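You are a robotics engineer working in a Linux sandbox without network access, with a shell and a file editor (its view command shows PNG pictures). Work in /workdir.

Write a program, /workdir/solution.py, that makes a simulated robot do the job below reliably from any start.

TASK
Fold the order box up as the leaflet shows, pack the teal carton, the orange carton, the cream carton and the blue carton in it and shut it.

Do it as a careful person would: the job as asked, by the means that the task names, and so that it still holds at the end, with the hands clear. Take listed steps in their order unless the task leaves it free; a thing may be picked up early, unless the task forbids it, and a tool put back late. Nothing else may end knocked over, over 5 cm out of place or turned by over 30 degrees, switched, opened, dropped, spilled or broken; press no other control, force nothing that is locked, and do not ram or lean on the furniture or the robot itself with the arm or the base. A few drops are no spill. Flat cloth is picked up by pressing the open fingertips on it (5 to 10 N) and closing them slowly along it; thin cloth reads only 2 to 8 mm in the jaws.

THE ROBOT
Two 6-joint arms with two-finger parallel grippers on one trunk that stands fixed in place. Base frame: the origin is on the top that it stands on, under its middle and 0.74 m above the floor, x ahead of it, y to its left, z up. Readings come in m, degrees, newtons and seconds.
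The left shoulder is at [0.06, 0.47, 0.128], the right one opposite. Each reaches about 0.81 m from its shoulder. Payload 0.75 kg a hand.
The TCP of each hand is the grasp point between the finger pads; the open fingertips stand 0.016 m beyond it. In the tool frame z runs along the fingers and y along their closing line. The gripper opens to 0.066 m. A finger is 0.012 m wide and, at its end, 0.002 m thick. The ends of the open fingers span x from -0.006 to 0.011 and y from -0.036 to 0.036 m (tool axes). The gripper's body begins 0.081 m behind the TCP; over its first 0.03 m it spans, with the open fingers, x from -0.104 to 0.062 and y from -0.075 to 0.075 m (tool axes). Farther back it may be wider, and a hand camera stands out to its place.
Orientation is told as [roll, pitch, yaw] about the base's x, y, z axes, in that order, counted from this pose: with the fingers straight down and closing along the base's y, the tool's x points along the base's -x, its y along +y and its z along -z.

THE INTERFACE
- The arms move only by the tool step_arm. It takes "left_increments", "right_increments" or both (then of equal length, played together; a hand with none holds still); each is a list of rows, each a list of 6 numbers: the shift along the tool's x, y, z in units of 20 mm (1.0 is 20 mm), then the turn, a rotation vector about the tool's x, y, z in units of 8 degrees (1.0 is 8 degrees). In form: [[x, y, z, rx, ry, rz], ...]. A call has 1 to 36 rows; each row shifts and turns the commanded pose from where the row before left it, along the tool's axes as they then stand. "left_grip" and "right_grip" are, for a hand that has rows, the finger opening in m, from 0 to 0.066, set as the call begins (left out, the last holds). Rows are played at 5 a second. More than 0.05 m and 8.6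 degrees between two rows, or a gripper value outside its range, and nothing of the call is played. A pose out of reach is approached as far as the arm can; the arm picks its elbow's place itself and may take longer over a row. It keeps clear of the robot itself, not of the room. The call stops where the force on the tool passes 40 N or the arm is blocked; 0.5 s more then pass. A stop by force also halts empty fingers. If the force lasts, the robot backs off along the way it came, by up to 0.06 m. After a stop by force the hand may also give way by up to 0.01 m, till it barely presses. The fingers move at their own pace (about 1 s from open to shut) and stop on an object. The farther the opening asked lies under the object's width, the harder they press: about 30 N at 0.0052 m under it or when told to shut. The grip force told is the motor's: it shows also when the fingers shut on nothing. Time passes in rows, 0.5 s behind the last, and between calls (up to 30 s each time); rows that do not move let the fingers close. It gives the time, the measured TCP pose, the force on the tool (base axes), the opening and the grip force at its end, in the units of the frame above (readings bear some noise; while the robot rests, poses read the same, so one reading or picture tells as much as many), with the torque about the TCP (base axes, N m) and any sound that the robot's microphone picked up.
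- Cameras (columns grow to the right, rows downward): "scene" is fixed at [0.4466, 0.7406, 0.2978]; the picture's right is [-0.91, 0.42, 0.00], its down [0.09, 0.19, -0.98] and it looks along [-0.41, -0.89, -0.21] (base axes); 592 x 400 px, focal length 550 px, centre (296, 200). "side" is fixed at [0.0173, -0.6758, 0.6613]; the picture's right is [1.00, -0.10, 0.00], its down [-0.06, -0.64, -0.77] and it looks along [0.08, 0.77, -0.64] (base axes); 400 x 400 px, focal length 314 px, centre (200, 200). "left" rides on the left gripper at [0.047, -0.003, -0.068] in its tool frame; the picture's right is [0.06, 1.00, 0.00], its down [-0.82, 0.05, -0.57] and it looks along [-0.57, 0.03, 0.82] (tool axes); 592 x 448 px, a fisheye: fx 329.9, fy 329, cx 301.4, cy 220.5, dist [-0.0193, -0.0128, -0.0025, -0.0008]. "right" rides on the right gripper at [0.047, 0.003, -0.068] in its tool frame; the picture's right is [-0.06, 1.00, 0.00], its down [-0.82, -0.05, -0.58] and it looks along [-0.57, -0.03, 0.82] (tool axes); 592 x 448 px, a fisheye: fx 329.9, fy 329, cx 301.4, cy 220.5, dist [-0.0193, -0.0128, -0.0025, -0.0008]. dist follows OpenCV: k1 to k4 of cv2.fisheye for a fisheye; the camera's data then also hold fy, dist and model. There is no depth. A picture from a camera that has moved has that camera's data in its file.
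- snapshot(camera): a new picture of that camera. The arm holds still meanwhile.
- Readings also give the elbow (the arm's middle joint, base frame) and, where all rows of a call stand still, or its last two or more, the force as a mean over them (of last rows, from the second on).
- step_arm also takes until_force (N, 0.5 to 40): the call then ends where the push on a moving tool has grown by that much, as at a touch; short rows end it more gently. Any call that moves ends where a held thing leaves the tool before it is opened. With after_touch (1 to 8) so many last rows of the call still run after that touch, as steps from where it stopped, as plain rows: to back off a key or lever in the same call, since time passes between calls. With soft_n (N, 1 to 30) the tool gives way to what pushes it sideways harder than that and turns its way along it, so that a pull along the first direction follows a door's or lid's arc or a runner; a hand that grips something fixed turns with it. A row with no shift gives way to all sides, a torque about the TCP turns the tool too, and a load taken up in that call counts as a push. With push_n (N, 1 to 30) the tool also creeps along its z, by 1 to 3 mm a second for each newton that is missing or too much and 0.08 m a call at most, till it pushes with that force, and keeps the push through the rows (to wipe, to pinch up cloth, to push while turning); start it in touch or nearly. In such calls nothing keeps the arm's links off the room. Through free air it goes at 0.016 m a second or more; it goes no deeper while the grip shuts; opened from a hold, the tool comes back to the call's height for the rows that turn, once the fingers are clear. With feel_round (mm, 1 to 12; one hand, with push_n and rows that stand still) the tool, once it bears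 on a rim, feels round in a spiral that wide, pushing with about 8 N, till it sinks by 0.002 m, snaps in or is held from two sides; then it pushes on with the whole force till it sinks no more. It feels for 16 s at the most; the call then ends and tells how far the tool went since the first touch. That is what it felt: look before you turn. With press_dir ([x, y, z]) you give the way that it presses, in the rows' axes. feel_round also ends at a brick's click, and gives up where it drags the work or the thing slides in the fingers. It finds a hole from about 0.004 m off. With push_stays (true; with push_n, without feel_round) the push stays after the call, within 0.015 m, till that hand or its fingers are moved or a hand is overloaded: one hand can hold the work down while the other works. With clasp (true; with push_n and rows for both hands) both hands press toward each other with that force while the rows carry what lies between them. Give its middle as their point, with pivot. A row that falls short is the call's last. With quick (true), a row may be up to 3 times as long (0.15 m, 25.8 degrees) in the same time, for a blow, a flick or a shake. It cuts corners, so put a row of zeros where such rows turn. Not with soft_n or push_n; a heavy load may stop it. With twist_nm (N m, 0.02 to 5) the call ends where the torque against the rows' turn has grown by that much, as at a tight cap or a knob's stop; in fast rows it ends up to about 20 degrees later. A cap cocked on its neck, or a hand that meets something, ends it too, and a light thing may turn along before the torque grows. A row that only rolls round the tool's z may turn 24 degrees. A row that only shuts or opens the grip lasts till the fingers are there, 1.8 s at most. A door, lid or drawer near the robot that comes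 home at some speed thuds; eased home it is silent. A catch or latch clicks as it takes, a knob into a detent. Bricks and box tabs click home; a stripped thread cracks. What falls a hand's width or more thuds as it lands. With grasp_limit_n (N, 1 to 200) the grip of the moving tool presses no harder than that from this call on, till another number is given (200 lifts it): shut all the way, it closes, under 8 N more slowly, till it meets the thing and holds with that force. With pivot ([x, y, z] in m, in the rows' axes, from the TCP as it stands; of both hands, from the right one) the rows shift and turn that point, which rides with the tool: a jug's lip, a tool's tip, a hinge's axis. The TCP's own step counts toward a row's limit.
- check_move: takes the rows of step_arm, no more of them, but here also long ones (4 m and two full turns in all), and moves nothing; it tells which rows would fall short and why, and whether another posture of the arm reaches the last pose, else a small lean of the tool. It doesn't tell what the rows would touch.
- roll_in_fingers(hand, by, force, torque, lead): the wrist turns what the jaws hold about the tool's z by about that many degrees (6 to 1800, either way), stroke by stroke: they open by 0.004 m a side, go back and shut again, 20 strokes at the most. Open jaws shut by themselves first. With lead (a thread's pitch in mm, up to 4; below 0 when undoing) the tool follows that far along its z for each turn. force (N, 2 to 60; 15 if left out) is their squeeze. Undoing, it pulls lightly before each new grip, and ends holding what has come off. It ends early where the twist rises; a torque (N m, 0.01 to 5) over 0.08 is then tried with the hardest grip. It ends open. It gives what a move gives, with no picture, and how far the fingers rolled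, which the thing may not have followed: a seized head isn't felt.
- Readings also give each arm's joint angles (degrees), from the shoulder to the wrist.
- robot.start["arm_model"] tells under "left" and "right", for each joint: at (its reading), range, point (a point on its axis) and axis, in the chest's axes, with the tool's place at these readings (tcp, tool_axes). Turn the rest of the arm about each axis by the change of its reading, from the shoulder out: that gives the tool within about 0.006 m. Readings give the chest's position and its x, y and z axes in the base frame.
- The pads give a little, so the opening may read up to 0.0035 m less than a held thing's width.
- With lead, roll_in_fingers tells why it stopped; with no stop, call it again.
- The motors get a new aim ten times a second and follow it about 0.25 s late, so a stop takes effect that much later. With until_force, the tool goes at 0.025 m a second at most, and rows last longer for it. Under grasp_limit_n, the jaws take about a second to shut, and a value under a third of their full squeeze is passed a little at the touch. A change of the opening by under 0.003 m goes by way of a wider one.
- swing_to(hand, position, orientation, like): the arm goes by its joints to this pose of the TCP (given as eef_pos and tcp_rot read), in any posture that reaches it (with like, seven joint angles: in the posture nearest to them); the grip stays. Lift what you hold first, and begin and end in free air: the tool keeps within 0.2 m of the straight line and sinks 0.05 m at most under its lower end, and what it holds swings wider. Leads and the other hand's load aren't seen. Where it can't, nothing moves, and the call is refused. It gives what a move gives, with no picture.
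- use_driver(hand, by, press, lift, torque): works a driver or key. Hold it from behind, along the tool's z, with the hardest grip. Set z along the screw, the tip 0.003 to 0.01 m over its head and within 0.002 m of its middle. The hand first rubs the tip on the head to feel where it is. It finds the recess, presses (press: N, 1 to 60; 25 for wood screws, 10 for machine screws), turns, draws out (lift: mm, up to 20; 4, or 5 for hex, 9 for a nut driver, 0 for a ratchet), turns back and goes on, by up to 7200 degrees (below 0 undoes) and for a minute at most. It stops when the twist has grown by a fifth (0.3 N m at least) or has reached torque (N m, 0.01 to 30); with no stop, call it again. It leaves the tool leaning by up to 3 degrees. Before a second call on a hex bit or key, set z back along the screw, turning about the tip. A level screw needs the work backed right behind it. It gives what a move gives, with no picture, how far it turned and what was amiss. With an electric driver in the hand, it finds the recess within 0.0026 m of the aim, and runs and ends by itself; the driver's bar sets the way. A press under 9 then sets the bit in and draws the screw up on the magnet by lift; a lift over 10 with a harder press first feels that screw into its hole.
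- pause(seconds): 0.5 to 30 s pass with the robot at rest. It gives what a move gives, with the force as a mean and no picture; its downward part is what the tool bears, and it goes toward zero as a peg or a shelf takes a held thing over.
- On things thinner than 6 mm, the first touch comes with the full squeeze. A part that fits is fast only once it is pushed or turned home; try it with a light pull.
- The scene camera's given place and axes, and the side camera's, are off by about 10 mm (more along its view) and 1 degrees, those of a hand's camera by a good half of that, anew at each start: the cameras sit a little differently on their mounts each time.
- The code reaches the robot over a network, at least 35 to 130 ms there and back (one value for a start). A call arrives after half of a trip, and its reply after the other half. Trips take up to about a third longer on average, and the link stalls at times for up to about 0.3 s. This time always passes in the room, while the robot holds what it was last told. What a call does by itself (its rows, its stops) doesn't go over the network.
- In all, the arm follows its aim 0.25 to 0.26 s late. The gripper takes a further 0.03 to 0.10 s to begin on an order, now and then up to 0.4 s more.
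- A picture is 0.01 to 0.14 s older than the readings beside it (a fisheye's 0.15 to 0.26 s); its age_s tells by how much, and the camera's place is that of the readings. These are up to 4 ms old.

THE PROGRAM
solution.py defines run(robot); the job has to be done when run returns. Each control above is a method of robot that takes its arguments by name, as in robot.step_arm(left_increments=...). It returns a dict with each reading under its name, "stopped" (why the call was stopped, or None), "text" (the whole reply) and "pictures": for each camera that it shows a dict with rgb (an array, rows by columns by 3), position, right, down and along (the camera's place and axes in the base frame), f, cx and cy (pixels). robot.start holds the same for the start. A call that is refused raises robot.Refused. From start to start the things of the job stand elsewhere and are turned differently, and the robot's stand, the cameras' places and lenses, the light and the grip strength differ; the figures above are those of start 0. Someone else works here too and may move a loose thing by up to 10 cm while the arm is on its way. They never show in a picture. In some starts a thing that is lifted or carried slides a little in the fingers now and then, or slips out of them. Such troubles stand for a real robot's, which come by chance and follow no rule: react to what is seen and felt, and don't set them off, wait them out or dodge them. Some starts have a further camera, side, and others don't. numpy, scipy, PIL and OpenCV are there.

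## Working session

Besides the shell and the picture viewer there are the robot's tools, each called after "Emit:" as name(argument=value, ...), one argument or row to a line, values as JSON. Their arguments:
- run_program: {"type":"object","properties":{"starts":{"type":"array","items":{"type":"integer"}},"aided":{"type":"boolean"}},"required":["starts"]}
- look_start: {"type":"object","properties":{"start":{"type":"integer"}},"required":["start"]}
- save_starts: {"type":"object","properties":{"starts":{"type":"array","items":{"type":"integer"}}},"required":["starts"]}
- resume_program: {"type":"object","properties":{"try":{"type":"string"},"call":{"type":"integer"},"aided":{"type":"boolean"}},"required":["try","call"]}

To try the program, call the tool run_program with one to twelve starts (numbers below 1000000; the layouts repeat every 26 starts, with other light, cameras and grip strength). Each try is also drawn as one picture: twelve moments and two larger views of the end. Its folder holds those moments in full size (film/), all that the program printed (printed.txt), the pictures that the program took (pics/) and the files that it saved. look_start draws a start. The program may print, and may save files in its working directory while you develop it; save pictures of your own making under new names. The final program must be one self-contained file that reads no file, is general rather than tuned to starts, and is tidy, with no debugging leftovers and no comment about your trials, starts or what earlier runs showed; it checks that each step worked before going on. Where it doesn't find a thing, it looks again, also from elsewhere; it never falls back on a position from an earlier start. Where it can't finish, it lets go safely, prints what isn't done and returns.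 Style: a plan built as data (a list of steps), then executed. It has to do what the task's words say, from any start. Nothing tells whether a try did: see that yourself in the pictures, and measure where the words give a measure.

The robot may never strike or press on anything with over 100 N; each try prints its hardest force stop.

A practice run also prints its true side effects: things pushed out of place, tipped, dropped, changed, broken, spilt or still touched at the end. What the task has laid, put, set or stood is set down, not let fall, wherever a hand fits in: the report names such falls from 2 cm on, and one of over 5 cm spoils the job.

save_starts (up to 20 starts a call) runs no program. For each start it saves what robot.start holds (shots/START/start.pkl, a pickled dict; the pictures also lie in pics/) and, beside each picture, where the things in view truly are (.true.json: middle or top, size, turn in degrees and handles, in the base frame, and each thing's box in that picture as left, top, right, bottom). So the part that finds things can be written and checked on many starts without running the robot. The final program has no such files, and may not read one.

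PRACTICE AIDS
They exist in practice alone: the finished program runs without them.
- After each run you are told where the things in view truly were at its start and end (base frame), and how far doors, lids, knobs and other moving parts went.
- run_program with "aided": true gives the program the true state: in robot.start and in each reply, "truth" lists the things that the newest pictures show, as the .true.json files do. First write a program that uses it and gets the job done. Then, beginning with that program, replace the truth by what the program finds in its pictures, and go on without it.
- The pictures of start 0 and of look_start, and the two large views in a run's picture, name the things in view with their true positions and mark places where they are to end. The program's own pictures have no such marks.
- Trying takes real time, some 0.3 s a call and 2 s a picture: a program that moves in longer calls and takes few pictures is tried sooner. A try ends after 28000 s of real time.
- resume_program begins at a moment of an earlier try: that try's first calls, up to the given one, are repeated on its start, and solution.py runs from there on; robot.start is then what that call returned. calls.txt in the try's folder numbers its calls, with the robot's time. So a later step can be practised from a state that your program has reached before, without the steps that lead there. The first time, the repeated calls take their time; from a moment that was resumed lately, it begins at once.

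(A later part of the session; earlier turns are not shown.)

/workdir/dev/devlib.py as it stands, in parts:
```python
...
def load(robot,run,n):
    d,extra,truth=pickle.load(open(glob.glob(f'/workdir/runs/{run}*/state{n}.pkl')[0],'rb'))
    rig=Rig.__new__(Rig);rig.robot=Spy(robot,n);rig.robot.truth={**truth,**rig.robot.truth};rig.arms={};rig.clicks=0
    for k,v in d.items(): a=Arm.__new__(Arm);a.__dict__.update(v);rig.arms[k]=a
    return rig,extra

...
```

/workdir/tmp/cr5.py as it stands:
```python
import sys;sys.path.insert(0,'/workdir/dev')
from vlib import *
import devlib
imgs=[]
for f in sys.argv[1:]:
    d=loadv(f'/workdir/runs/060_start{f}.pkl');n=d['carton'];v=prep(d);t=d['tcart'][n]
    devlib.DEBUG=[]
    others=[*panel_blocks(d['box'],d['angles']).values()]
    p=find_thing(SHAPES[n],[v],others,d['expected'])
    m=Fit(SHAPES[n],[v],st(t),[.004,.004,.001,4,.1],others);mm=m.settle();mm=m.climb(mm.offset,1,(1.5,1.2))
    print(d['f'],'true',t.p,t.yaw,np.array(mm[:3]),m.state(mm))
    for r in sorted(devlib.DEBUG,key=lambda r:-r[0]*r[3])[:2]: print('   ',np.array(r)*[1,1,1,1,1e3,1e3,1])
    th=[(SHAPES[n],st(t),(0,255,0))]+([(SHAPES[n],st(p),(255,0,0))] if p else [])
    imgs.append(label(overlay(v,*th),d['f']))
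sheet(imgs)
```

```bash
cd /workdir; python3 tmp/cr5.py 17/v445 21/v431 24/v459; grep -E "carton|GAVE|use room|shift|grip|down|set" <(awk '/raise the lid/{f=1} f' runs/060_start19/printed.txt) | sed -n 9,40p | cut -c1-200
```

```text
060_start17/v445 true [0.18 0.15 0.  ] 84.49373018299349 [16.17  2.25 13.04] [ 0.18  0.15  0.   85.34 -0.  ]
060_start21/v431 true [0.19 0.17 0.  ] 90.76131607221055 [17.45  2.35 13.05] [ 0.19  0.17  0.   91.54 -0.  ]
060_start24/v459 true [ 0.07 -0.15  0.  ] -93.34542704022103 [13.96  2.11 12.65] [  0.07  -0.15   0.   -92.93  -0.  ]
    [   4.17    1.48   12.33    0.18   68.04 -137.26   83.54]
    [  -2.79    0.84   11.94    0.02   69.97 -214.68  141.55]
## 508 t=841 cpu=171 pack the teal carton box [0.221, 0.043, 0.002] -30.0 t0 llw=88? lbe=87 lf=60 l=9 ls=90 bw=43 lfe=90 fw=89 rbe=86? rs=89? rlw=89? wt=88 iw=91 rfe=90
   use room 19 r c3 [-37 -24  12] z[ 0.   0.2 -1. ] x[-0.  -1.  -0.2] q5 51
   carton orange [0.002, -0.227, 0.013] -108.0 0 e [14.2   2.93 -0.93] 1 in box [ -54.02 -354.22    3.07] 102
   use room 20 r c0 [ -54 -354   42] z[ 0.  0. -1.] x[ 0.2 -1.   0. ] q5 54
   carton orange [0.002, -0.227, 0.013] -108.0 0 e [ 0.09  3.94 -1.84] 0 in box [ -55.76 -340.18    2.16] 101
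pack the orange carton: the orange carton is not where it was
## 523 t=857 cpu=173 pack the orange carton box [0.221, 0.043, 0.002] -30.0 t0 llw=88 lbe=87 lf=60 l=9 ls=90 bw=43 lfe=90? fw=89? rbe=86 rs=89 rlw=89 wt=88? iw=91? rfe=90?
   use room 19 r c3 [-37 -24  12] z[ 0.   0.2 -1. ] x[-0.  -1.  -0.2] q5 51
   carton orange [0.002, -0.227, 0.013] -108.0 0 e [ 0.83  2.46 -1.41] 0 in box [ -55.77 -341.91    2.59] 101
   use room 20 r c0 [ -56 -342   42] z[ 0.  0. -1.] x[ 0.2 -1.   0. ] q5 54
   carton orange [0.002, -0.227, 0.013] -108.0 0 e [ 0.21  3.94 -1.82] 0 in box [ -54.43 -341.01    2.18] 101
530 down r at[ -55 -342   11] e[-0.4 -0.7  0.2] F[-2  0  5] w60.0 g0.1 box [0.221, 0.043, 0.002] -30.0 t0 llw=88 lbe=87 lf=60 l=9 ls=90? bw=43 lfe=90 fw=89 rbe=86 rs=89? rlw=89 wt=88? iw=91? rfe=90?
531 grip r at[ -55 -342    9] e[-0.4 -0.9 -1.7] F[-1  0  1] w0.0 g5.4 box [0.221, 0.043, 0.002] -30.0 t0 llw=88 lbe=87 lf=60 l=9 ls=90? bw=43 lfe=90 fw=89 rbe=86 rs=89? rlw=89 wt=88? iw=91? rfe=90?
pack the orange carton: the fingers have missed the orange carton
## 538 t=874 cpu=175 pack the orange carton box [0.221, 0.043, 0.002] -30.0 t0 llw=88 lbe=87 lf=60 l=9 ls=90? bw=43 lfe=90 fw=89? rbe=86 rs=89? rlw=89 wt=88 iw=91? rfe=90?
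   use room 19 r c3 [-37 -24  12] z[ 0.   0.2 -1. ] x[-0.  -1.  -0.2] q5 51
   carton orange [0.041, -0.166, 0.013] -110.0 0 e [ 0.63  2.14 -1.57] -1 in box [ -51.58 -269.44    2.43] 99
   use room 20 r c0 [ -52 -269   41] z[ 0.  0. -1.] x[ 0.2 -1.   0. ] q5 55
   carton orange [0.041, -0.166, 0.013] -110.0 0 e [ 0.16  2.35 -1.81] 0 in box [ -51.45 -268.95    2.19] 100
546 down r at[ -53 -269   12] e[-1.2 -0.5  0.4] F[-1  1  3] w60.0 g0.0 box [0.221, 0.043, 0.002] -30.0 t0 llw=88 lbe=87? lf=60 l=9 ls=90? bw=43 lfe=90 fw=89 rbe=86? rs=89? rlw=89 wt=88 iw=91 rfe=90?
547 grip r at[ -52 -270   10] e[-0.8 -1.  -1.3] F[-1  2  3] w39.5 g15.5 box [0.221, 0.043, 0.002] -30.0 t0 llw=88 lbe=87? lf=60 l=9 ls=90? bw=43 lfe=90 fw=89 rbe=86? rs=89? rlw=89 wt=88 iw=91 rfe=90?
553 set r at[ 37 -22  10] e[ 0.1  0.4 -0.1] F[0 1 2] w39.5 g15.8 box [0.221, 0.043, 0.002] -30.0 t0 llw=88? lbe=87? lf=60 l=9? ls=90 bw=43 lfe=90 fw=89 rbe=86 rs=89 rlw=89? wt=88 iw=91 rfe=90
   carton orange [0.238, 0.003, 0.012] -120.0 0 e [ 2.99  0.55 -0.68] 1 in box [ 36.94 -27.52   2.32] 90
## 556 t=898 cpu=177 pack the orange carton box [0.221, 0.043, 0.002] -30.0 t0 llw=88? lbe=87? lf=60 l=9 ls=90? bw=43 lfe=90 fw=89 rbe=86 rs=89 rlw=89? wt=88 iw=91 rfe=90
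   use room 19 r c3 [-37 -24  12] z[ 0.   0.2 -1. ] x[-0.  -1.  -0.2] q5 51
   carton cream [0.113, -0.175, 0.013] -108.0 0 e [-0.03  2.83 -1.14] 0 in box [  17.11 -240.32    2.86] 101
   use room 19 r c3 [  17 -240   42] z[-0.   0.2 -1. ] x[ 0.2 -1.  -0.2] q5 41
   carton cream [0.113, -0.175, 0.013] -108.0 0 e [-0.2   2.12 -1.07] 0 in box [  16.38 -240.3     2.93] 101
566 down r at[  16 -239   13] e[-0.3  1.1  0.7] F[-1  1  4] w56.0 g0.1 box [0.221, 0.043, 0.002] -30.0 t0 llw=88 lbe=87? lf=60 l=9 ls=90? bw=43? lfe=90 fw=89 rbe=86? rs=89 rlw=89? wt=88 iw=91 rfe=90
567 grip r at[  17 -241   11] e[ 0.3 -0.3 -1.3] F[-2  1  3] w35.2 g16.0 box [0.221, 0.043, 0.002] -30.0 t0 llw=88 lbe=87? lf=60 l=9 ls=90? bw=43? lfe=90 fw=89 rbe=86? rs=89 rlw=89? wt=88 iw=91 rfe=90
573 set r at[36 40 12] e[-1.2 -0.3  1.8] F[-1  1  3] w35.2 g15.7 box [0.221, 0.043, 0.002] -30.0 t0 llw=88? lbe=87 lf=60? l=9 ls=90? bw=43 lfe=90? fw=89 rbe=86 rs=89 rlw=89 wt=88 iw=91 rfe=90
   carton cream [0.271, 0.06, 0.012] -119.0 0 e [-1.54 -0.84 -0.15] 0 in box [36.45 40.27  2.85] 91
```

View /workdir/tmp/a.png

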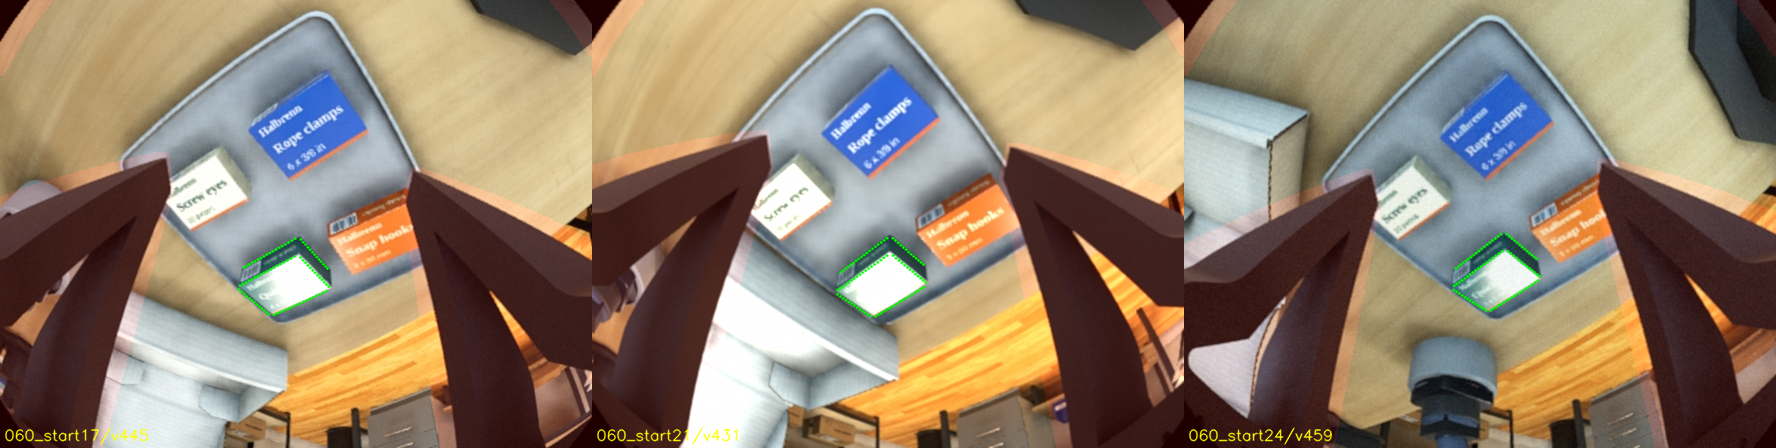

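```bash
cd /workdir; cat dev/flap.sh dev/cut.sh; W=230 dev/cut.sh 060_start15 'roll the inner' 'fold the flap' | grep -v "   see\|   look" | head -60
```

```text
#!/bin/bash
sed -n "/^## .*$2/,/^## .*$3/p" /workdir/runs/$1/printed.txt | python3 -c "
import sys,re
for l in sys.stdin:
    if 'STATE' in l[:9]: continue
    g=lambda k:(re.search(r' '+k+r'=(-?\d+\??)',l) or [0,'0'])[1]
    b=re.search(r'box \[(\S+), (\S+), (\S+)\] (\S+) (t\d+)',l)
    if not b: print(l.rstrip()[:170]);continue
    m=re.findall(r'([lr]) at\[([^]]*)\] e\[([^]]*)\] F\[([^]]*)\] w(\S+) g(\S+)',l)
    s=' '.join(f\"{x[0]}({','.join(x[1].split())}) e{float(x[2].split()[2]):.0f} F{x[3].split()[2]}\" for x in m)
    print(' '.join(l.split()[:3])[:22],s,'|',b[5],'bw',g('bw'),'l',g('l'),'w',g('llw'),g('rlw'),'f',g('lf'))
"
#!/bin/bash
# cut.sh RUN from to [dropkeys]
awk -v a="$2" -v b="$3" '$0~a{f=1} f{print} f&&$0~b&&n++>0{exit} f{n++}' /workdir/runs/$1/printed.txt | grep -v "^STATE" | sed -E "s/box \[[^]]*\] //; s/ (${4:-rs|ls|lbe|rbe|rfe|lfe})=[-0-9?]+//g; s/ t0//; s/  +/ /g; s/ t=[0-9]+ cpu=[0-9]+//" | cut -c1-${W:-170}
## 279 roll the inner wall into its slots 10.0 fw=89 wt=91 iw=89
 shift [243. 30.] 10 -> [340. -80.] 60 5
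 use room 20 r c0 [-97 -20 28] z[ 0. 0. -1.] x[ 0. -1. 0.] q5 57
 see282 glance sh2.09 am77 e(0.7,0.8,-0.1)
 look 0 [71.23 2.05 73.1 ] True True
 see289 look sh2.05 am73 e(1.3,-0.6,0.1)
 use room 20 r c1 [-96 -20 28] z[ 0. 0.3 -1. ] x[-0. 1. 0.3] q5 62 || l c3 [15 88 3] z[-0. -0.3 -1. ] x[-0. -1. 0.3] q5 54
 see292 glance sh2.08 am57 e(0.7,-0.5,-0.1)
 see298 glance sh1.62 am33 e(0.5,0.6,0.1)
 see301 glance sh1.65 am33 e(0.4,0.6,0.1)
304 tip l at[16 89 6] e[-0.2 0.4 1. ] F[ 1 2 23] w0.0 g23.8 | r at[-96 -10 54] e[ 0.1 -3.5 -2.5] F[11 -3 -5] w1.9 g30.2 60.0 t15 fw=89 wt=85 iw=94 bw=12 l=3
305 tip l at[15 90 9] e[-0.6 1.5 4.3] F[ 3 4 30] w0.0 g23.8 | r at[-97 0 74] e[-0.1 -9.9 -1.6] F[ 4 -6 -9] w1.9 g29.6 59.0 t24 fw=90 wt=80 iw=98 bw=14 l=11
307 back l at[15 90 4] e[-0.9 1.5 -0.2] F[ 0 -1 22] w0.0 g23.8 | r at[-98 -13 43] e[-1.6 -0.3 -4.6] F[-11 3 -4] w1.9 g30.2 59.0 t9 fw=90 wt=80 iw=99 bw=9 l=1
 look 0 [71.02 1.88 83.41] True False
 look 1 [140.3 1.97 147.73] True False
 see319 look sh1.97 am148 e(1.2,-0.5,0.1)
## 319 crease the back wall 59.0 fw=90? wt=80 iw=99?
 use room 20 r c1 [-96 -20 28] z[ 0. 0.3 -1. ] x[-0. 1. 0.3] q5 62 || l c3 [15 88 3] z[-0. -0.3 -1. ] x[-0. -1. 0.3] q5 53
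 see322 glance sh2.09 am56 e(1.3,-0.7,0.0)
 see328 glance sh1.60 am37 e(0.3,0.5,0.1)
 see331 glance sh1.61 am37 e(-0.4,0.5,0.1)
334 tip l at[17 87 5] e[ 0. -1.4 0.1] F[ 1 0 23] w0.0 g21.9 | r at[-95 -9 56] e[ 1.1 -2. -1.3] F[14 -4 -4] w1.9 g30.0 59.0 t17 fw=90 wt=80 iw=99 bw=15 l=2
335 tip l at[17 88 9] e[-0. -0.4 3.4] F[ 2 2 30] w0.0 g21.6 | r at[-96 1 74] e[ 0.9 -9.2 -1.2] F[-3 -5 -5] w1.9 g29.9 59.0 t25 fw=90 wt=78 iw=101 bw=16 l=10
337 back l at[17 88 5] e[-0.5 -0.1 -0.4] F[-1 0 23] w0.0 g22.1 | r at[-98 -11 44] e[-1.5 1.3 -3.2] F[-9 3 -6] w1.9 g30.3 58.0 t10 fw=90 wt=77 iw=102 bw=10 l=1
 look 0 [69.46 1.86 83.79] True False
 look 1 [139.93 1.97 148.34] True False
 see349 look sh1.97 am148 e(0.4,-0.3,-0.1)
## 349 crease the back wall 58.0 fw=90? wt=77 iw=102?
 shift [336. -85.] 58 -> [ 340. -120.] 50 2
 use room 20 r c0 [-97 -20 28] z[ 0. 0. -1.] x[0. 1. 0.] q5 55
 see352 glance sh1.58 am33 e(0.7,0.8,-0.1)
 look 0 [19.72 1.55 38.15] True True
 look 1 [100.24 1.99 103.65] True True
 see365 look sh1.99 am104 e(1.5,0.3,-0.0)
 use room 20 r c1 [-96 -20 28] z[ 0. 0.3 -1. ] x[-0. 1. 0.3] q5 58 || l c3 [15 88 3] z[-0. -0.3 -1. ] x[-0. -1. 0.3] q5 55
 see368 glance sh2.14 am57 e(0.9,-0.4,-0.1)
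 see374 glance sh1.64 am37 e(0.7,0.7,0.1)
 see377 glance sh1.64 am37 e(0.1,0.8,0.2)
380 tip l at[16 86 5] e[-0.7 -2. -0.2] F[-2 -5 23] w0.0 g23.5 | r at[-96 -7 56] e[ 0.8 -0.6 -1. ] F[ 2 -2 -9] w1.9 g30.4 50.0 t17 fw=90 wt=77 iw=102 bw=17
381 tip l at[16 87 8] e[-0.5 -1.4 3.5] F[ 0 -2 27] w0.0 g23.0 | r at[-96 4 76] e[ 0.5 -6.5 0.5] F[-8 -7 -4] w1.9 g29.5 50.0 t27 fw=90 wt=76 iw=103 bw=19 l=9
383 back l at[15 88 4] e[-1. -0.4 -0.6] F[-1 -4 22] w0.0 g23.4 | r at[-98 -10 45] e[-1.5 2.3 -2.3] F[0 3 0] w1.9 g30.1 49.0 t10 fw=90 wt=76 iw=103 bw=10
 look 0 [67.01 1.81 84.26] True True
 look 1 [150.57 1.99 156.5 ] True True
 see395 look sh1.99 am157 e(1.1,-0.4,-0.0)
## 395 crease the back wall 49.0 fw=90 wt=76 iw=103 bw=4?
 use room 18 l c2 [ 54 284 19] z[ 0.1 -0.6 -0.8] x[-1. -0.2 -0. ] q5 39 || r c3 [ 0 207 3] z[ 0. 0.5 -0.9] x[-0. 0.9 0.5] q5 55
 see398 glance sh2.31 am41 e(1.9,-0.0,-0.0)
399 lid down r at[ 1 207 6] e[0.8 0.1 5.3] F[ 0 -2 10] w0.0 g21.8 49.0 t4 fw=90? wt=76? iw=103 bw=4
 see404 glance sh2.20 am24 e(2.4,-0.2,-0.1)
405 land -0.1 l at[ 53 283 19] e[-1.2 -0.1 1.9] F[-2 4 13] w54.7 g0.0 49.0 fw=90? wt=76? iw=103 bw=4
406 top l at[ 56 262 22] e[ 1.2 1.6 -1.3] F[6 7 1] w55.1 g0.0 | r at[ 0 208 18] e[ 0.6 0.6 -0.1] F[ 4 0 -5] w0.0 g22.4 49.0 fw=90? wt=76? iw=103 bw=4
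407 pressed l at[ 54 260 25] e[ 0.1 0. -0.7] F[ 1 3 -11] w55.5 g1.9 | r at[ 0 207 6] e[ 0.4 -0.3 -0.2] F[-6 -2 25] w0.0 g21.8 49.0 t4 fw=90? wt=76? iw=103 bw=4 lf=22
408 first 0,0,1 l at[ 54 258 30] e[ 0.1 0.1 -1.6] F[-1 2 -9] w55.9 g2.5 | r at[ 0 207 6] e[ 0.3 -0.3 -0.6] F[-6 -2 25] w0.0 g22.2 49.0 t4 fw=90? wt=76? iw=103 bw=4 lf=30
409 first 1,0,1 l at[ 54 256 35] e[ 0.1 1. -2.3] F[ 0 3 -11] w55.5 g2.2 | r at[ 0 207 6] e[ 0.3 -0.3 -0.6] F[-5 -1 25] w0.0 g22.4 49.0 t4 fw=90? wt=76? iw=103 bw=4 lf=39
410 first 1,0,1 l at[ 55 252 41] e[ 0.1 1.1 -1.9] F[ 0 3 -12] w55.5 g1.5 | r at[ 0 207 6] e[ 0.6 -0.3 -0.4] F[-5 -1 25] w0.0 g21.9 49.0 t4 fw=90? wt=76? iw=103 bw=4 lf=48
411 first 1,0,3 l at[ 55 249 43] e[ 0.2 3. -2.5] F[ 1 7 -9] w55.9 g2.3 | r at[ 0 207 6] e[ 0.4 -0.2 -0.4] F[-5 -2 26] w0.0 g22.2 49.0 t4 fw=90? wt=76? iw=103 bw=4 lf=54
412 first 2,1,2 l at[ 55 242 47] e[ 0.7 1.5 -1. ] F[ 7 12 -2] w55.9 g2.4 | r at[ 0 207 6] e[ 0.4 -0.2 -0.4] F[-5 -1 26] w0.0 g22.3 49.0 t4 fw=90? wt=76? iw=103 bw=4 lf=69
413 first 1,1,1 l at[ 55 236 48] e[ 0.2 0.4 -0.8] F[ 6 12 3] w55.5 g1.7 | r at[ 0 207 6] e[ 0.4 -0.2 -0.4] F[-5 -1 26] w0.0 g22.9 49.0 t4 fw=90? wt=76? iw=103 bw=4 lf=82
 over 5 99.07451122748563 0.02786126519591293 [-5.1 11.3 2.6] 49.0 t4 fw=90? wt=76? iw=103 bw=4 lf=92
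 over 6 108.5136855957017 0.028241707665637234 [-5. 11.9 2. ] 49.0 t4 fw=90? wt=76? iw=103 bw=4 lf=102
```

```bash
cd /workdir; for s in 14 16 17 19 20 21 22 23 24 25 26; do echo -n "$s "; grep -B12 "^[0-9]* back " runs/060_start$s/printed.txt | grep "use room" | tail -1 | cut -c14-70; grep -E "^[0-9]+ tip |## .*(crease the|roll the)" runs/060_start$s/printed.txt | sed -E "s/box \[[^]]*\] //; s/ (rs|ls|lbe|rbe|rfe|lfe)=[-0-9?]+//g; s/  +/ /g; s/ t=[0-9]+ cpu=[0-9]+//" | cut -c1-170; done; sed -n '/^def clamps/,/^def [a-z]*_task/p;/^def tipping_task/,/^def /p' dev/p6_ways.py
```

```text
14 0 r c2 [-96 -20  28] z[ 0.   0.5 -0.9] x[-0.   0.9  0.5] 
## 258 roll the inner wall into its slots 11.0 t0 fw=89 wt=87 iw=92
275 tip l at[ 2 87 4] e[ 1.4 -0.4 -0.1] F[ 0 2 24] w0.0 g23.4 | r at[-96 -5 57] e[1. 1.4 0.2] F[-3 -6 -4] w1.8 g33.2 11.0 t19 bw=19 fw=89 wt=87 iw=92
276 tip l at[ 3 87 4] e[ 1.6 -0.3 -0.1] F[ 0 0 24] w0.0 g23.4 | r at[-95 11 75] e[ 1.3 0.9 -0.4] F[-4 -8 -5] w1.8 g33.3 11.0 t34 bw=34 fw=89 wt=87 iw=92
## 283 crease the back wall 11.0 t0 bw=12 fw=89 wt=87 iw=92
16 0 r c0 [ 96 -20  28] z[-0.  0. -1.] x[-0. -1. -0.] q5 51 
## 280 roll the inner wall into its slots 79.0 t0 fw=89 wt=88 iw=91
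305 tip l at[-17 85 6] e[-0.1 -2.6 -0.7] F[ 7 -3 19] w0.0 g26.0 | r at[96 -6 56] e[-0.3 1.2 -0.4] F[ 3 -6 -5] w1.9 g33.3 -60.0 t18 fw=89 wt=88 iw=91 bw=18
306 tip l at[-17 85 6] e[-0.1 -2.6 -0.7] F[ 7 -5 20] w0.0 g26.5 | r at[96 11 74] e[-0.2 0.6 -1. ] F[ 2 -8 -4] w1.9 g33.0 -60.0 t33 fw=89 wt=88 iw=91 bw=33
## 313 crease the back wall -60.0 t0 fw=89? wt=88 iw=91 bw=12
17 9 r c1 [ 96 -20  28] z[-0.  -0.3 -1. ] x[ 0.  -1.   0.3] 
## 284 roll the inner wall into its slots 80.0 t0 wt=90 iw=89 fw=89
310 tip l at[-16 88 6] e[ 1.5 0.5 -0.4] F[ 1 0 21] w0.0 g26.2 | r at[96 -8 56] e[-0.7 -0.8 -0.4] F[ 1 -8 -4] w1.8 g32.8 -59.0 t18 wt=90 iw=89 fw=89 bw=18
311 tip l at[-16 88 6] e[ 1.5 0.6 -0.4] F[ 1 -1 21] w0.0 g25.8 | r at[96 10 75] e[-0.8 -0.8 -0.2] F[ 2 -9 -2] w1.8 g33.3 -59.0 t33 wt=90 iw=89 fw=89 bw=33
## 325 crease the back wall -59.0 t0 wt=90 iw=89 fw=89? bw=12
19 9 r c3 [-96 -40  28] z[ 0.   0.3 -1. ] x[ 0.  -1.  -0.3] 
## 296 roll the inner wall into its slots -2.0 t0 fw=89 wt=89 iw=90
320 tip l at[ 0 86 5] e[ 0.4 0.1 -0.3] F[ 0 0 22] w0.0 g21.4 | r at[-96 -27 62] e[ 0.1 -1. -1.2] F[ -4 -10 -4] w2.0 g27.4 11.0 t18 bw=18 fw=89 wt=89 iw=90
321 tip l at[ 0 86 4] e[ 0.4 0.2 -0.7] F[ 1 0 23] w0.0 g21.1 | r at[-96 -7 85] e[ 0.4 -0.8 -1.1] F[ -3 -12 -4] w2.0 g27.1 11.0 t33 bw=33 fw=89 wt=89 iw=90
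## 328 crease the back wall 11.0 t0 bw=12 fw=89 wt=89 iw=90
20 0 r c0 [ 96 -20  28] z[-0.  0. -1.] x[-0. -1. -0.] q5 51 
## 292 roll the inner wall into its slots 79.0 t0 iw=92 fw=89 wt=88
317 tip l at[-15 88 6] e[ 3.2 0.8 -0.7] F[ 4 -2 20] w0.0 g18.4 | r at[96 -8 56] e[-0.2 -0.9 -1. ] F[ 4 -7 -5] w2.1 g23.0 -60.0 t18 iw=92 fw=89 wt=88 bw=18
318 tip l at[-15 88 6] e[ 3.2 0.8 -0.7] F[ 4 0 20] w0.0 g17.5 | r at[96 9 74] e[-0. -1.7 -1.4] F[ 2 -8 -6] w2.1 g23.6 -60.0 t33 iw=92 fw=89 wt=88 bw=33
## 325 crease the back wall -60.0 t0 iw=92 fw=89? wt=88 bw=12
21 0 l c3 [ 96 -20  28] z[-0.   0.5 -0.9] x[0.  0.9 0.5] q5 
## 287 roll the inner wall into its slots 140.0 t0 iw=91 wt=88 fw=89
301 tip l at[96 -7 57] e[-0.2 -0.4 0.2] F[ 9 -6 -4] w1.8 g32.8 | r at[-2 88 5] e[-1.3 -1.5 0.2] F[ 2 -1 25] w0.0 g25.2 140.0 t18 iw=91 wt=88 fw=89 bw=18
302 tip l at[96 10 76] e[-0.2 -0.3 0.5] F[ 9 -8 -4] w1.8 g33.5 | r at[-2 88 5] e[-1.3 -1.5 0.1] F[ 1 -1 24] w0.0 g26.0 140.0 t33 iw=91 wt=88 fw=89 bw=33
## 309 crease the back wall 140.0 t0 iw=91 wt=88 fw=89 bw=12
22 0 l c2 [-96 -20  28] z[ 0.   0.5 -0.9] x[-0.   0.9  0.5] 
## 331 roll the inner wall into its slots -171.0 t0 fw=90 wt=72 iw=106
345 tip l at[-96 -8 57] e[ 0. -1.6 0.1] F[ 6 -7 -4] w1.8 g32.9 | r at[-2 88 5] e[-1.5 -0.3 -0.5] F[ 2 1 20] w0.0 g25.6 -171.0 t18 fw=90 wt=71 iw=108 bw=18
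346 tip l at[-97 9 76] e[-0.1 -1.7 0.5] F[ 7 -10 -3] w1.8 g33.1 | r at[-2 88 5] e[-1.5 -0.3 -0.5] F[ 2 2 21] w0.0 g26.2 -171.0 t33 fw=90 wt=71 iw=108 bw=33
## 353 crease the back wall -171.0 t0 fw=90 wt=71 iw=108 bw=12
23 0 r c4 [-96 -40  28] z[ 0.   0.5 -0.9] x[-0.   0.9  0.5] 
## 280 roll the inner wall into its slots 80.0 t0 iw=91 wt=88 fw=89
305 tip l at[ 4 87 5] e[ 3.1 -0.5 -0.3] F[ 9 -5 20] w0.0 g16.3 | r at[-95 -22 62] e[ 1.7 3.6 -0.8] F[ 0 2 -10] w2.0 g21.2 -50.0 t17 iw=91 wt=88 fw=89 bw=16
306 tip l at[ 4 87 5] e[ 2.7 -1.2 -0.3] F[ 9 -4 21] w0.0 g16.2 | r at[-94 -3 85] e[ 2.3 3.1 -1.4] F[ 8 -5 -6] w2.0 g20.5 -49.0 t32 iw=91 wt=88 fw=89 bw=32
## 313 crease the back wall -49.0 t0 iw=91 wt=88 fw=89 bw=9
24 0 r c4 [-96 -40  28] z[ 0.   0.5 -0.9] x[-0.   0.9  0.5] 
## 239 roll the inner wall into its slots 12.0 t0 fw=52? wt=7 iw=58
## 299 roll the inner wall into its slots 11.0 t0 fw=89 wt=87 iw=92?
314 tip l at[-1 89 2] e[-1.3 1.7 -0. ] F[-1 2 18] w0.0 g23.4 | r at[-96 -23 65] e[0.3 3.2 1.6] F[-4 -8 -4] w1.8 g32.7 11.0 t17 bw=17 fw=89 wt=87 iw=92
315 tip l at[-1 89 2] e[-1.4 1.8 -0.4] F[-1 3 18] w0.0 g23.7 | r at[-96 -4 86] e[0.3 2.9 0.2] F[ -6 -11 -4] w1.8 g32.7 11.0 t32 bw=32 fw=89 wt=87 iw=92
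## 329 crease the back wall 11.0 t0 bw=9 fw=89 wt=87 iw=92?
25 0 r c0 [ 96 -20  28] z[-0.  0. -1.] x[-0. -1. -0.] q5 51 
## 299 roll the inner wall into its slots 78.0 t0 fw=89 wt=89 iw=90
325 tip l at[-14 88 7] e[ 1.5 0.2 -0. ] F[ 1 -1 20] w0.0 g25.6 | r at[96 -8 57] e[-0.8 -1.5 0.4] F[ 2 -7 -3] w1.8 g32.8 -60.0 t18 bw=18 fw=89 wt=89 iw=90
326 tip l at[-14 88 7] e[ 1.3 0.2 -0.1] F[ 2 -1 20] w0.0 g25.7 | r at[96 9 76] e[-0.7 -1.4 0.9] F[ 3 -8 -2] w1.8 g33.0 -60.0 t33 bw=33 fw=89 wt=89 iw=90
## 333 crease the back wall -60.0 t0 bw=12 fw=89? wt=89 iw=90
26 0 r c0 [ 96 -20  28] z[-0.  0. -1.] x[-0. -1. -0.] q5 51 
## 290 roll the inner wall into its slots 80.0 t0 iw=89 wt=90 fw=89
315 tip l at[-15 84 7] e[-0.4 -3.3 -0.6] F[ 9 -6 20] w0.0 g16.8 | r at[97 -7 56] e[ 0.1 -0.1 -0.6] F[ 1 -8 -2] w1.9 g21.7 -50.0 t18 iw=89 wt=90 fw=89 bw=18
316 tip l at[-15 84 7] e[-0.4 -3.3 -0.6] F[ 9 -5 20] w0.0 g17.4 | r at[96 10 75] e[-0.1 -0.2 -0.2] F[ 2 -9 -3] w1.9 g21.8 -50.0 t33 iw=89 wt=90 fw=89 bw=33
## 330 crease the back wall -50.0 t0 iw=89 wt=90 fw=89 bw=12?
def clamps(angles, states, touched, motions=()):
    """Fingers that grip a side from above. With motions, they take it along."""
    grips = [(name, (su * 0.123, v), 90 + 90 * su) for v in (-0.02, 0.005, -0.04, 0.035)
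             for name, su in (("left side", -1), ("right side", 1)) if angles[name] > 50]
    reaches = []
    for number, (name, place, heading) in enumerate(grips):
        for tilt, spin in itertools.product((0, 15, -15, 30, -30, 42, -42), (1, -1)):
            pose = astride(name, place, heading + tilt, spin, angles)
            poses = with_hover([pose], 0.045) + [motion @ pose for motion in motions]
            reaches.append(Reach(poses, 0.03, 0.0005 * number + (tilt / 42) ** 2 * 0.004))
    return reaches, states[:1] + states, touched


def moving_task(angles, motions):
def tipping_task(angles, top):
    """One hand holds the back wall down; the other one tips the box by a side, so that the back crease gives."""
    states = [{"floor": angle, "back": angle} for angle in (0, top / 2, top)]
    return Task(angles, clamps(angles, states, EVERYTHING, [tipping(top / 2), tipping(top)]),
                presses([(0, 0.088), (0.015, 0.088), (-0.015, 0.088)], states[::2], {"floor", "back", "lid"}), borne=[(0, 0.15)])


def gripping(carton, heading, lean, spin):
```

```bash
cd /workdir; python3 - <<'E'
import pickle,numpy as np
np.set_printoptions(precision=1,suppress=True,linewidth=200)
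for run,ns in (('060_start15',(303,304,305,306,307,380,381)),('060_start14',(274,275,276)),('060_start24',(313,314,315))):
    L=dict(pickle.load(open(f'runs/{run}/log.pkl','rb')))
    for n in ns:
        a=L[n]['right'];print(run,n,np.degrees(a['q']),np.degrees(a['q']-a['qc']),a['F'],np.array(a['M'])*10)
E
grep -n "range" start0/*.json 2>/dev/null | head -3; python3 - <<'E'
import pickle
s=pickle.load(open('/workdir/shots/0/start.pkl','rb'));print([j['range'] for j in s['arm_model']['right']['joints']] if 'joints' in s['arm_model']['right'] else s['arm_model']['right'])
E
```

```text
060_start15 303 [ 40.7  17.7 104.4  17.2  63.4  64.5] [ 0.2  0.4  0.2 -0.2 -0.1  0.3] [-1.8  0.4  3.2] [ 1.1 -1.4 -0.6]
060_start15 304 [ 51.6  11.8 105.8  -1.8  62.   84.8] [-0.8  2.   0.2  0.3 -0.3 -0.7] [ 8.5  8.1 -5.4] [2.7 1.6 1.3]
060_start15 305 [ 61.7  10.4 105.7 -18.5  66.  102.6] [-1.6  1.7  1.2  0.1 -0.6 -0.7] [ 7.2  0.6 -8.7] [2.  2.  2.2]
060_start15 306 [ 61.9  10.3 105.7 -18.7  66.2 102.7] [-1.4  1.6  1.2 -0.1 -0.4 -0.5] [ 6.2  1.3 -8.6] [-0.3 -2.5  1.7]
060_start15 307 [ 48.   13.4 106.    4.7  61.5  77.7] [ 0.5  0.6  1.4 -0.7 -0.3  0.7] [-8.1 -7.7 -3.5] [-0.6 -3.7 -2.2]
060_start15 380 [ 50.8   6.2 113.3  -1.9  60.1  94. ] [-0.5  1.6  1.2  0.4 -0.6 -0.3] [ 2.7 -0.1 -9.1] [3.8 0.9 1.8]
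060_start15 381 [ 61.5   6.6 110.4 -17.6  67.7 111.7] [-1.3  0.3  1.3  0.3 -0.5 -0.6] [ -0.1 -10.7  -4.2] [3.2 1.6 2.8]
060_start14 274 [ 54.7   8.6 123.1  44.2  33.2 103.2] [-0.2  0.5 -0.  -0.5  0.   0.5] [0.7 1.2 3.3] [-1.1 -0.4  0.1]
060_start14 275 [ 62.8  11.3 106.6  12.4  52.  138.5] [-0.2  0.4  1.3 -0.  -0.9 -0. ] [-2.2 -6.5 -4. ] [ 2.2 -1.1 -0.5]
060_start14 276 [ 68.4  19.9  88.8   1.5  73.1 149.6] [-0.3  0.5  1.4  0.1 -0.9 -0.2] [-2.3 -8.8 -4.6] [3.1 0.4 0.3]
060_start24 313 [ 63.1  17.7 108.4  36.1  31.4 116.8] [-0.1  0.1 -0.2  0.3  0.1 -0.3] [-0.5 -2.1  5.6] [ 1.3 -0.9  0.1]
060_start24 314 [ 69.   22.7  88.    9.2  55.8 145.6] [-0.3  0.5  1.4  0.4 -1.1 -0.2] [-2.7 -8.3 -3.6] [3.1 0.6 0.7]
060_start24 315 [ 73.3  34.5  62.7   0.4  82.1 153.4] [-0.4  0.6  1.4  0.5 -1.1 -0.3] [ -3.4 -12.1  -4.5] [4.7 0.9 0.9]
{'at': [56.84, 46.54, 0.0, 21.29, 0.06, 113.08, 56.37], 'range': [[-175.0, 175.0], [-104.0, 70.0], [0.0, 0.0], [2.0, 178.0], [-175.0, 175.0], [-105.0, 126.0], [-175.0, 175.0]], 'point': [[0.06, -0.47, -0.048], [0.06, -0.47, 0.0], [0.06, -0.47, 0.0], [0.2015, -0.2534, 0.1632], [0.3028, -0.0984, 0.2386], [0.3535, -0.0208, 0.2764], [0.3525, -0.0222, 0.1717]], 'axis': [[0.0, 0.0, 1.0], [-0.8372, 0.547, 0.0], [0.0, 0.0, 0.0], [-0.8372, 0.547, 0.0], [0.5065, 0.7753, 0.3774], [-0.8374, 0.5466, 0.001], [-0.0095, -0.0128, -0.9999]], 'slides': [False, False, False, False, False, False, False], 'tcp': [0.3516, -0.0234, 0.0767], 'tool_axes': [[-0.9999, -0.0078, 0.0088], [-0.0079, 0.9999, -0.0127], [-0.0087, -0.0128, -0.9999]]}
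```

```bash
cd /workdir; dev/flap.sh 060_start15 'fold the flap up' 'END' | grep -v "   see\|   look" | cut -c1-130 | head -120
```

```text
## 422 t=710  | t0 bw 4 l 0 w 0 0 f 60
   use room 15 r c2 [-121  190   16] z[ 0.5  0.  -0.8] x[-0.  1. -0.] q5 28 || l c6 [-12 190   3] z[-0.7  0.  -0.7] x[-0. -1. -0.]
428 lid down l(-12,190,4) e3 F7 | t4 bw 4 l 0 w 0 0 f 60
434 land -0.3 r(-119,191,16) e2 F11 | t0 bw 4 l 0 w 0 0 f 60
435 top l l(-13,188,18) e3 F-4 r(-99,190,20) e-1 F1 | t0 bw 5 l 0 w 0 0 f 59
436 pressed l l(-12,190,4) e0 F27 r(-94,192,28) e5 F-4 | t3 bw 3 l 0 w 0 1 f 59
437 first 0,0,-4 l(-12,190,4) e0 F26 r(-90,192,36) e4 F-7 | t3 bw 3 l 0 w 0 1 f 59
438 first 0,0,-5 l(-12,190,4) e0 F27 r(-82,191,43) e5 F-6 | t3 bw 3 l 0 w 0 1 f 59
439 first 0,0,-5 l(-12,190,4) e0 F26 r(-75,190,47) e4 F0 | t3 bw 3 l 0 w 0 1 f 59
440 first 0,0,-4 l(-12,190,4) e0 F28 r(-68,188,47) e2 F0 | t3 bw 3 l 0 w 0 1 f 59
441 first 0,0,-4 l(-12,190,4) e0 F26 r(-60,189,45) e1 F1 | t3 bw 3 l 0 w 0 1 f 59
442 first 0,0,-3 l(-12,190,4) e0 F26 r(-52,188,42) e0 F1 | t3 bw 3 l 0 w 0 1 f 59
over 5 152.12171617408  | t3 bw 3 l 0 w 0 1 f 59
over 6 161.13499086074  | t3 bw 3 l 0 w 0 1 f 59
445 held l l(-12,190,4) e0 F27 r(-42,188,28) e-4 F2 | t3 bw 3 l 0 w 0 1 f 59
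## 459 t=772  | t0 bw 4? l 0 w 0 1 f 59
   use room 18 r c2 [-123  186   19] z[ 0.6 -0.1 -0.8] x[ 0.2  1.  -0. ] q5 37 || l c6 [-12 190   3] z[-0.6  0.3 -0.7] x[ 0.5  0.9
463 lid down l(-13,190,4) e3 F8 | t4 bw 4 l 0 w 0 1 f 59
469 land -0.2 r(-123,188,19) e2 F10 | t0 bw 4 l 0 w 0 1 f 59
470 top l l(-12,187,19) e2 F-4 r(-102,186,23) e-1 F2 | t0 bw 4 l 0 w 0 1 f 59
471 pressed l l(-10,188,3) e-1 F25 r(-99,188,28) e2 F-8 | t4 bw 4 l 0 w 15 1 f 59
472 first 0,0,-3 l(-11,188,3) e-1 F24 r(-93,187,39) e4 F-6 | t4 bw 4 l 0 w 1 1 f 59
473 first 0,0,-3 l(-11,188,3) e-1 F24 r(-87,185,45) e3 F-6 | t4 bw 4 l 0 w 1 1 f 59
474 first 0,0,-3 l(-11,188,3) e-1 F25 r(-79,184,50) e4 F1 | t4 bw 4 l 0 w 1 1 f 59
475 first 0,0,-3 l(-11,188,3) e-1 F26 r(-71,184,50) e2 F1 | t4 bw 4 l 0 w 1 1 f 59
476 first 0,0,-3 l(-11,188,3) e-1 F25 r(-63,183,49) e2 F1 | t4 bw 4 l 0 w 1 1 f 59
477 first 0,0,-0 l(-11,188,3) e-1 F26 r(-57,183,43) e-2 F2 | t4 bw 4 l 0 w 1 1 f 59
over 5 155.27179413318  | t4 bw 4 l 0 w 1 1 f 59
over 6 163.41674007993  | t4 bw 4 l 0 w 1 1 f 59
480 held l l(-11,188,3) e-1 F24 r(-45,184,30) e-5 F2 | t4 bw 4 l 0 w 1 1 f 59
## 493 t=824  | t0 bw 4? l 0 w 1? 1 f 59
   shift [ 348. -118.] 45 -> [360. -80.] 60 2
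   use room 20 r c0 [-97 -20  28] z[ 0.  0. -1.] x[0. 1. 0.] q5 55
   use room 9 r c2 [-123  186   19] z[ 0.6 -0.1 -0.8] x[ 0.2  1.  -0. ] q5 26 || l c3 [-12 190   3] z[-0.4 -0.2 -0.9] x[-0.5  0.9 
513 lid down l(-12,188,4) e3 F9 | t4 bw 4 l 0 w 1 1 f 59
519 land -0.2 r(-123,185,19) e2 F12 | t0 bw 4 l 0 w 1 1 f 59
520 top l l(-11,188,18) e2 F-4 r(-102,186,22) e-2 F0 | t0 bw 4 l 0 w 1 1 f 59
521 pressed l l(-9,190,3) e-1 F30 r(-100,187,27) e1 F-8 | t4 bw 4 l 0 w 15 2 f 59
522 first 0,0,3 l(-9,190,3) e-1 F29 r(-99,187,32) e-3 F-8 | t4 bw 4 l 0 w 22 2 f 59
523 first 2,1,2 l(-9,190,3) e-1 F29 r(-91,187,42) e-2 F-7 | t4 bw 4 l 0 w 41 2 f 59
524 first 1,1,2 l(-9,190,3) e-1 F29 r(-84,186,47) e0 F-1 | t4 bw 4 l 0 w 54 2 f 59
525 first 0,1,2 l(-9,190,3) e-1 F28 r(-76,187,47) e-1 F1 | t4 bw 4 l 0 w 67 2 f 59
526 first 0,1,1 l(-9,190,3) e-1 F29 r(-66,187,47) e-1 F3 | t4 bw 4 l 0 w 85 2 f 59
527 first 0,0,4 l(-9,190,3) e-1 F27 r(-61,187,42) e-3 F3 | t4 bw 4 l 0 w 97 2 f 59
over 5 149.70370696488  | t4 bw 4 l 0 w 135 2 f 59
over 6 157.75325904924  | t4 bw 4 l 0 w 145 2 f 59
530 held l l(-9,190,3) e-1 F28 r(-45,186,33) e-2 F4 | t4 bw 4 l 0 w 147 1 f 59
## 535 t=885  | t0 bw 4 l 0 w 86 1 f 59
   use room 13 l c0 [123 190  19] z[-0.6  0.  -0.8] x[ 0. -1. -0.] q5 49 || r c3 [ 12 190   3] z[ 0.5  0.  -0.9] x[0.9 0.  0.5] q5
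541 lid down r(13,190,6) e5 F10 | t4 bw 4 l 0 w 86 1 f 59
547 land 0.7 l(122,191,20) e3 F10 | t0 bw 4 l 0 w 86 1 f 59
548 top l l(101,191,24) e-0 F2 r(13,189,19) e1 F-5 | t0 bw 4 l 0 w 86 1 f 59
549 pressed l l(98,191,27) e1 F-9 r(12,189,6) e-1 F26 | t4 bw 4 l 0 w 86 14 f 59
550 first 0,0,-4 l(91,193,38) e3 F-6 r(12,189,6) e-1 F28 | t4 bw 4 l 0 w 86 0 f 59
551 first 0,0,-7 l(83,192,45) e3 F-6 r(12,188,6) e-1 F28 | t4 bw 4 l 0 w 86 0 f 59
552 first 0,0,-7 l(75,194,48) e2 F-6 r(12,188,6) e-1 F27 | t4 bw 4 l 0 w 86 0 f 59
553 first 0,0,-7 l(67,195,49) e1 F0 r(12,188,6) e-1 F26 | t4 bw 4 l 0 w 86 0 f 59
554 first 0,0,-5 l(60,196,47) e-0 F1 r(12,188,6) e-1 F26 | t4 bw 4 l 0 w 86 0 f 59
555 first 0,0,-5 l(52,195,43) e-2 F1 r(12,188,6) e-1 F27 | t4 bw 4 l 0 w 86 0 f 59
over 5 157.85449420406  | t4 bw 4 l 0 w 86 0 f 59
557 held l l(42,193,34) e-3 F2 r(12,188,6) e-1 F27 | t4 bw 4 l 0 w 86 0 f 59
## 570 t=942  | t0 bw 5 l 0 w 86 0 f 59
   use room 18 l c0 [123 190  19] z[-0.6  0.  -0.8] x[ 0. -1. -0.] q5 47 || r c9 [ -8 190   3] z[ 0.4 -0.3 -0.9] x[ 0.5  0.9 -0. ]
576 lid down r(-8,192,3) e2 F7 | t5 bw 4 l 0 w 86 0 f 59
582 land 0.3 l(122,190,19) e2 F12 | t0 bw 4 l 0 w 86 0 f 59
583 top l l(101,191,22) e-2 F1 r(-8,190,18) e2 F-4 | t0 bw 5 l 0 w 86 0 f 59
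584 pressed l l(98,190,26) e0 F-9 r(-11,190,3) e-0 F25 | t4 bw 4 l 0 w 86 12 f 59
585 first 0,0,-5 l(91,191,38) e3 F-7 r(-11,190,3) e-0 F24 | t4 bw 4 l 0 w 86 0 f 59
586 first 0,0,-6 l(83,192,44) e3 F-7 r(-11,190,3) e-1 F25 | t4 bw 4 l 0 w 86 0 f 59
587 first 0,0,-6 l(76,193,47) e1 F-5 r(-11,190,3) e-1 F26 | t4 bw 4 l 0 w 86 0 f 59
588 first 0,0,-5 l(69,194,49) e1 F0 r(-11,190,3) e-1 F25 | t4 bw 4 l 0 w 86 0 f 59
589 first 0,0,-5 l(61,196,47) e-1 F2 r(-11,190,3) e-1 F26 | t4 bw 4 l 0 w 86 0 f 59
590 first 0,0,-4 l(53,196,42) e-2 F2 r(-11,190,3) e-0 F24 | t4 bw 4 l 0 w 86 0 f 59
over 5 156.40325062790  | t4 bw 4 l 0 w 86 0 f 59
over 6 163.84030398740  | t4 bw 4 l 0 w 86 0 f 59
593 held l l(42,193,31) e-4 F4 r(-11,190,3) e-0 F25 | t4 bw 4 l 0 w 86 0 f 59
## 607 t=1000  | t0 bw 4 l 0 w 86 0 f 59
   shift [363. -89.] 61 -> [320. -60.] 50 2
   use room 20 r c0 [-97 -20  28] z[ 0.  0. -1.] x[0. 1. 0.] q5 57
   use room 20 l c0 [123 190  19] z[-0.6  0.  -0.8] x[ 0. -1. -0.] q5 53 || r c9 [ -8 190   3] z[ 0.5  0.  -0.9] x[-0.  1. -0.] q5
621 lid down r(-6,191,4) e3 F6 | t4 bw 4 l 0 w 86 0 f 59
627 land 0.3 l(124,190,19) e2 F14 | t0 bw 4 l 0 w 86 0 f 59
628 top l l(101,191,23) e-1 F-5 r(-5,190,19) e3 F-4 | t0 bw 4 l 0 w 86 0 f 59
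629 pressed l l(97,190,28) e2 F-6 r(-8,188,3) e-1 F27 | t4 bw 4 l 0 w 86 0 f 59
630 first 0,0,-4 l(91,190,38) e3 F-6 r(-8,188,3) e-1 F28 | t4 bw 4 l 0 w 86 0 f 59
631 first 0,0,-6 l(83,192,44) e2 F-6 r(-8,188,3) e-1 F27 | t4 bw 4 l 0 w 86 0 f 59
632 first 0,0,-7 l(75,193,48) e2 F-6 r(-8,188,3) e-1 F27 | t4 bw 4 l 0 w 86 0 f 59
633 first 0,0,-6 l(68,193,49) e1 F-6 r(-8,188,3) e-1 F28 | t4 bw 4 l 0 w 86 0 f 59
634 first 0,0,-5 l(60,194,48) e1 F2 r(-8,188,3) e-1 F27 | t4 bw 4 l 0 w 86 0 f 59
635 first 0,0,-3 l(54,194,44) e-1 F2 r(-8,188,3) e-1 F27 | t4 bw 4 l 0 w 86 0 f 59
over 5 156.44730711713  | t4 bw 4 l 0 w 86 0 f 59
over 6 162.70190164496  | t4 bw 4 l 0 w 86 0 f 59
638 held l l(42,192,32) e-3 F2 r(-8,188,3) e-1 F26 | t4 bw 4 l 0 w 86 0 f 59
## 651 t=1066  | t0 bw 4 l 0 w 86 0 f 59
   shift [322. -65.] 52 -> [ 320. -100.] 50 2
   use room 20 r c0 [-97 -20  28] z[ 0.  0. -1.] x[0. 1. 0.] q5 53
   use room 13 l c0 [123 190  19] z[-0.6  0.  -0.8] x[ 0. -1. -0.] q5 52 || r c3 [ 12 190   3] z[ 0.5  0.  -0.9] x[0.9 0.  0.5] q5
665 lid down r(12,192,6) e5 F9 | t4 bw 4 l 0 w 86 0 f 59
671 land 0.4 l(123,190,20) e2 F11 | t0 bw 4 l 0 w 86 0 f 59
672 top l l(101,191,24) e-0 F-6 r(12,193,22) e3 F-5 | t0 bw 4 l 0 w 86 0 f 59
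673 pressed l l(96,189,31) e5 F-5 r(8,190,6) e-1 F27 | t3 bw 3 l 0 w 86 0 f 59
674 first 0,0,-5 l(91,191,39) e4 F-6 r(8,190,6) e-1 F27 | t3 bw 3 l 0 w 86 0 f 59
675 first 0,0,-6 l(83,193,43) e2 F-6 r(8,190,6) e-1 F27 | t3 bw 3 l 0 w 86 0 f 59
676 first 0,0,-7 l(76,193,47) e1 F-5 r(8,190,6) e-1 F27 | t3 bw 3 l 0 w 86 0 f 59
677 first 0,0,-6 l(67,193,50) e2 F-5 r(8,190,6) e-1 F27 | t3 bw 3 l 0 w 86 0 f 59
678 first 0,0,-6 l(59,194,48) e0 F2 r(8,190,6) e-1 F27 | t3 bw 3 l 0 w 86 0 f 59
679 first 0,0,-4 l(53,193,44) e-1 F2 r(8,190,6) e-1 F28 | t3 bw 3 l 0 w 86 0 f 59
over 5 157.93970135750  | t3 bw 3 l 0 w 86 0 f 59
681 held l l(43,193,34) e-4 F2 r(8,190,6) e-1 F27 | t3 bw 3 l 0 w 86 0 f 59
## 694 t=1132  | t0 bw 3? l 0 w 86? 0 f 59
   shift [ 318. -108.] 52 -> [360. -40.] 70 3
   use room 20 r c0 [-97 -20  28] z[ 0.  0. -1.] x[0. 1. 0.] q5 53
   use room 20 l c0 [123 190  19] z[-0.6  0.  -0.8] x[ 0. -1. -0.] q5 35 || r c9 [ -8 190   3] z[ 0.4 -0.3 -0.9] x[ 0.7 -0.4  0.5]
714 lid down r(-6,192,6) e5 F9 | t4 bw 4 l 0 w 86 0 f 59
720 land 0.4 l(120,191,20) e2 F12 | t0 bw 4 l 0 w 86 0 f 59
721 top l l(101,190,24) e0 F1 r(-6,192,21) e3 F-5 | t0 bw 4 l 0 w 86 0 f 59
722 pressed l l(96,188,30) e4 F-7 r(-10,192,6) e-1 F25 | t4 bw 4 l 0 w 86 0 f 59
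723 first 0,0,-3 l(92,190,39) e4 F-7 r(-10,192,6) e-1 F25 | t4 bw 4 l 0 w 86 0 f 59
724 first 0,0,-4 l(85,192,45) e3 F-6 r(-10,192,6) e-1 F26 | t4 bw 4 l 0 w 86 0 f 59
725 first 0,0,-5 l(77,192,49) e3 F-5 r(-10,192,6) e-0 F25 | t4 bw 4 l 0 w 86 0 f 59
```

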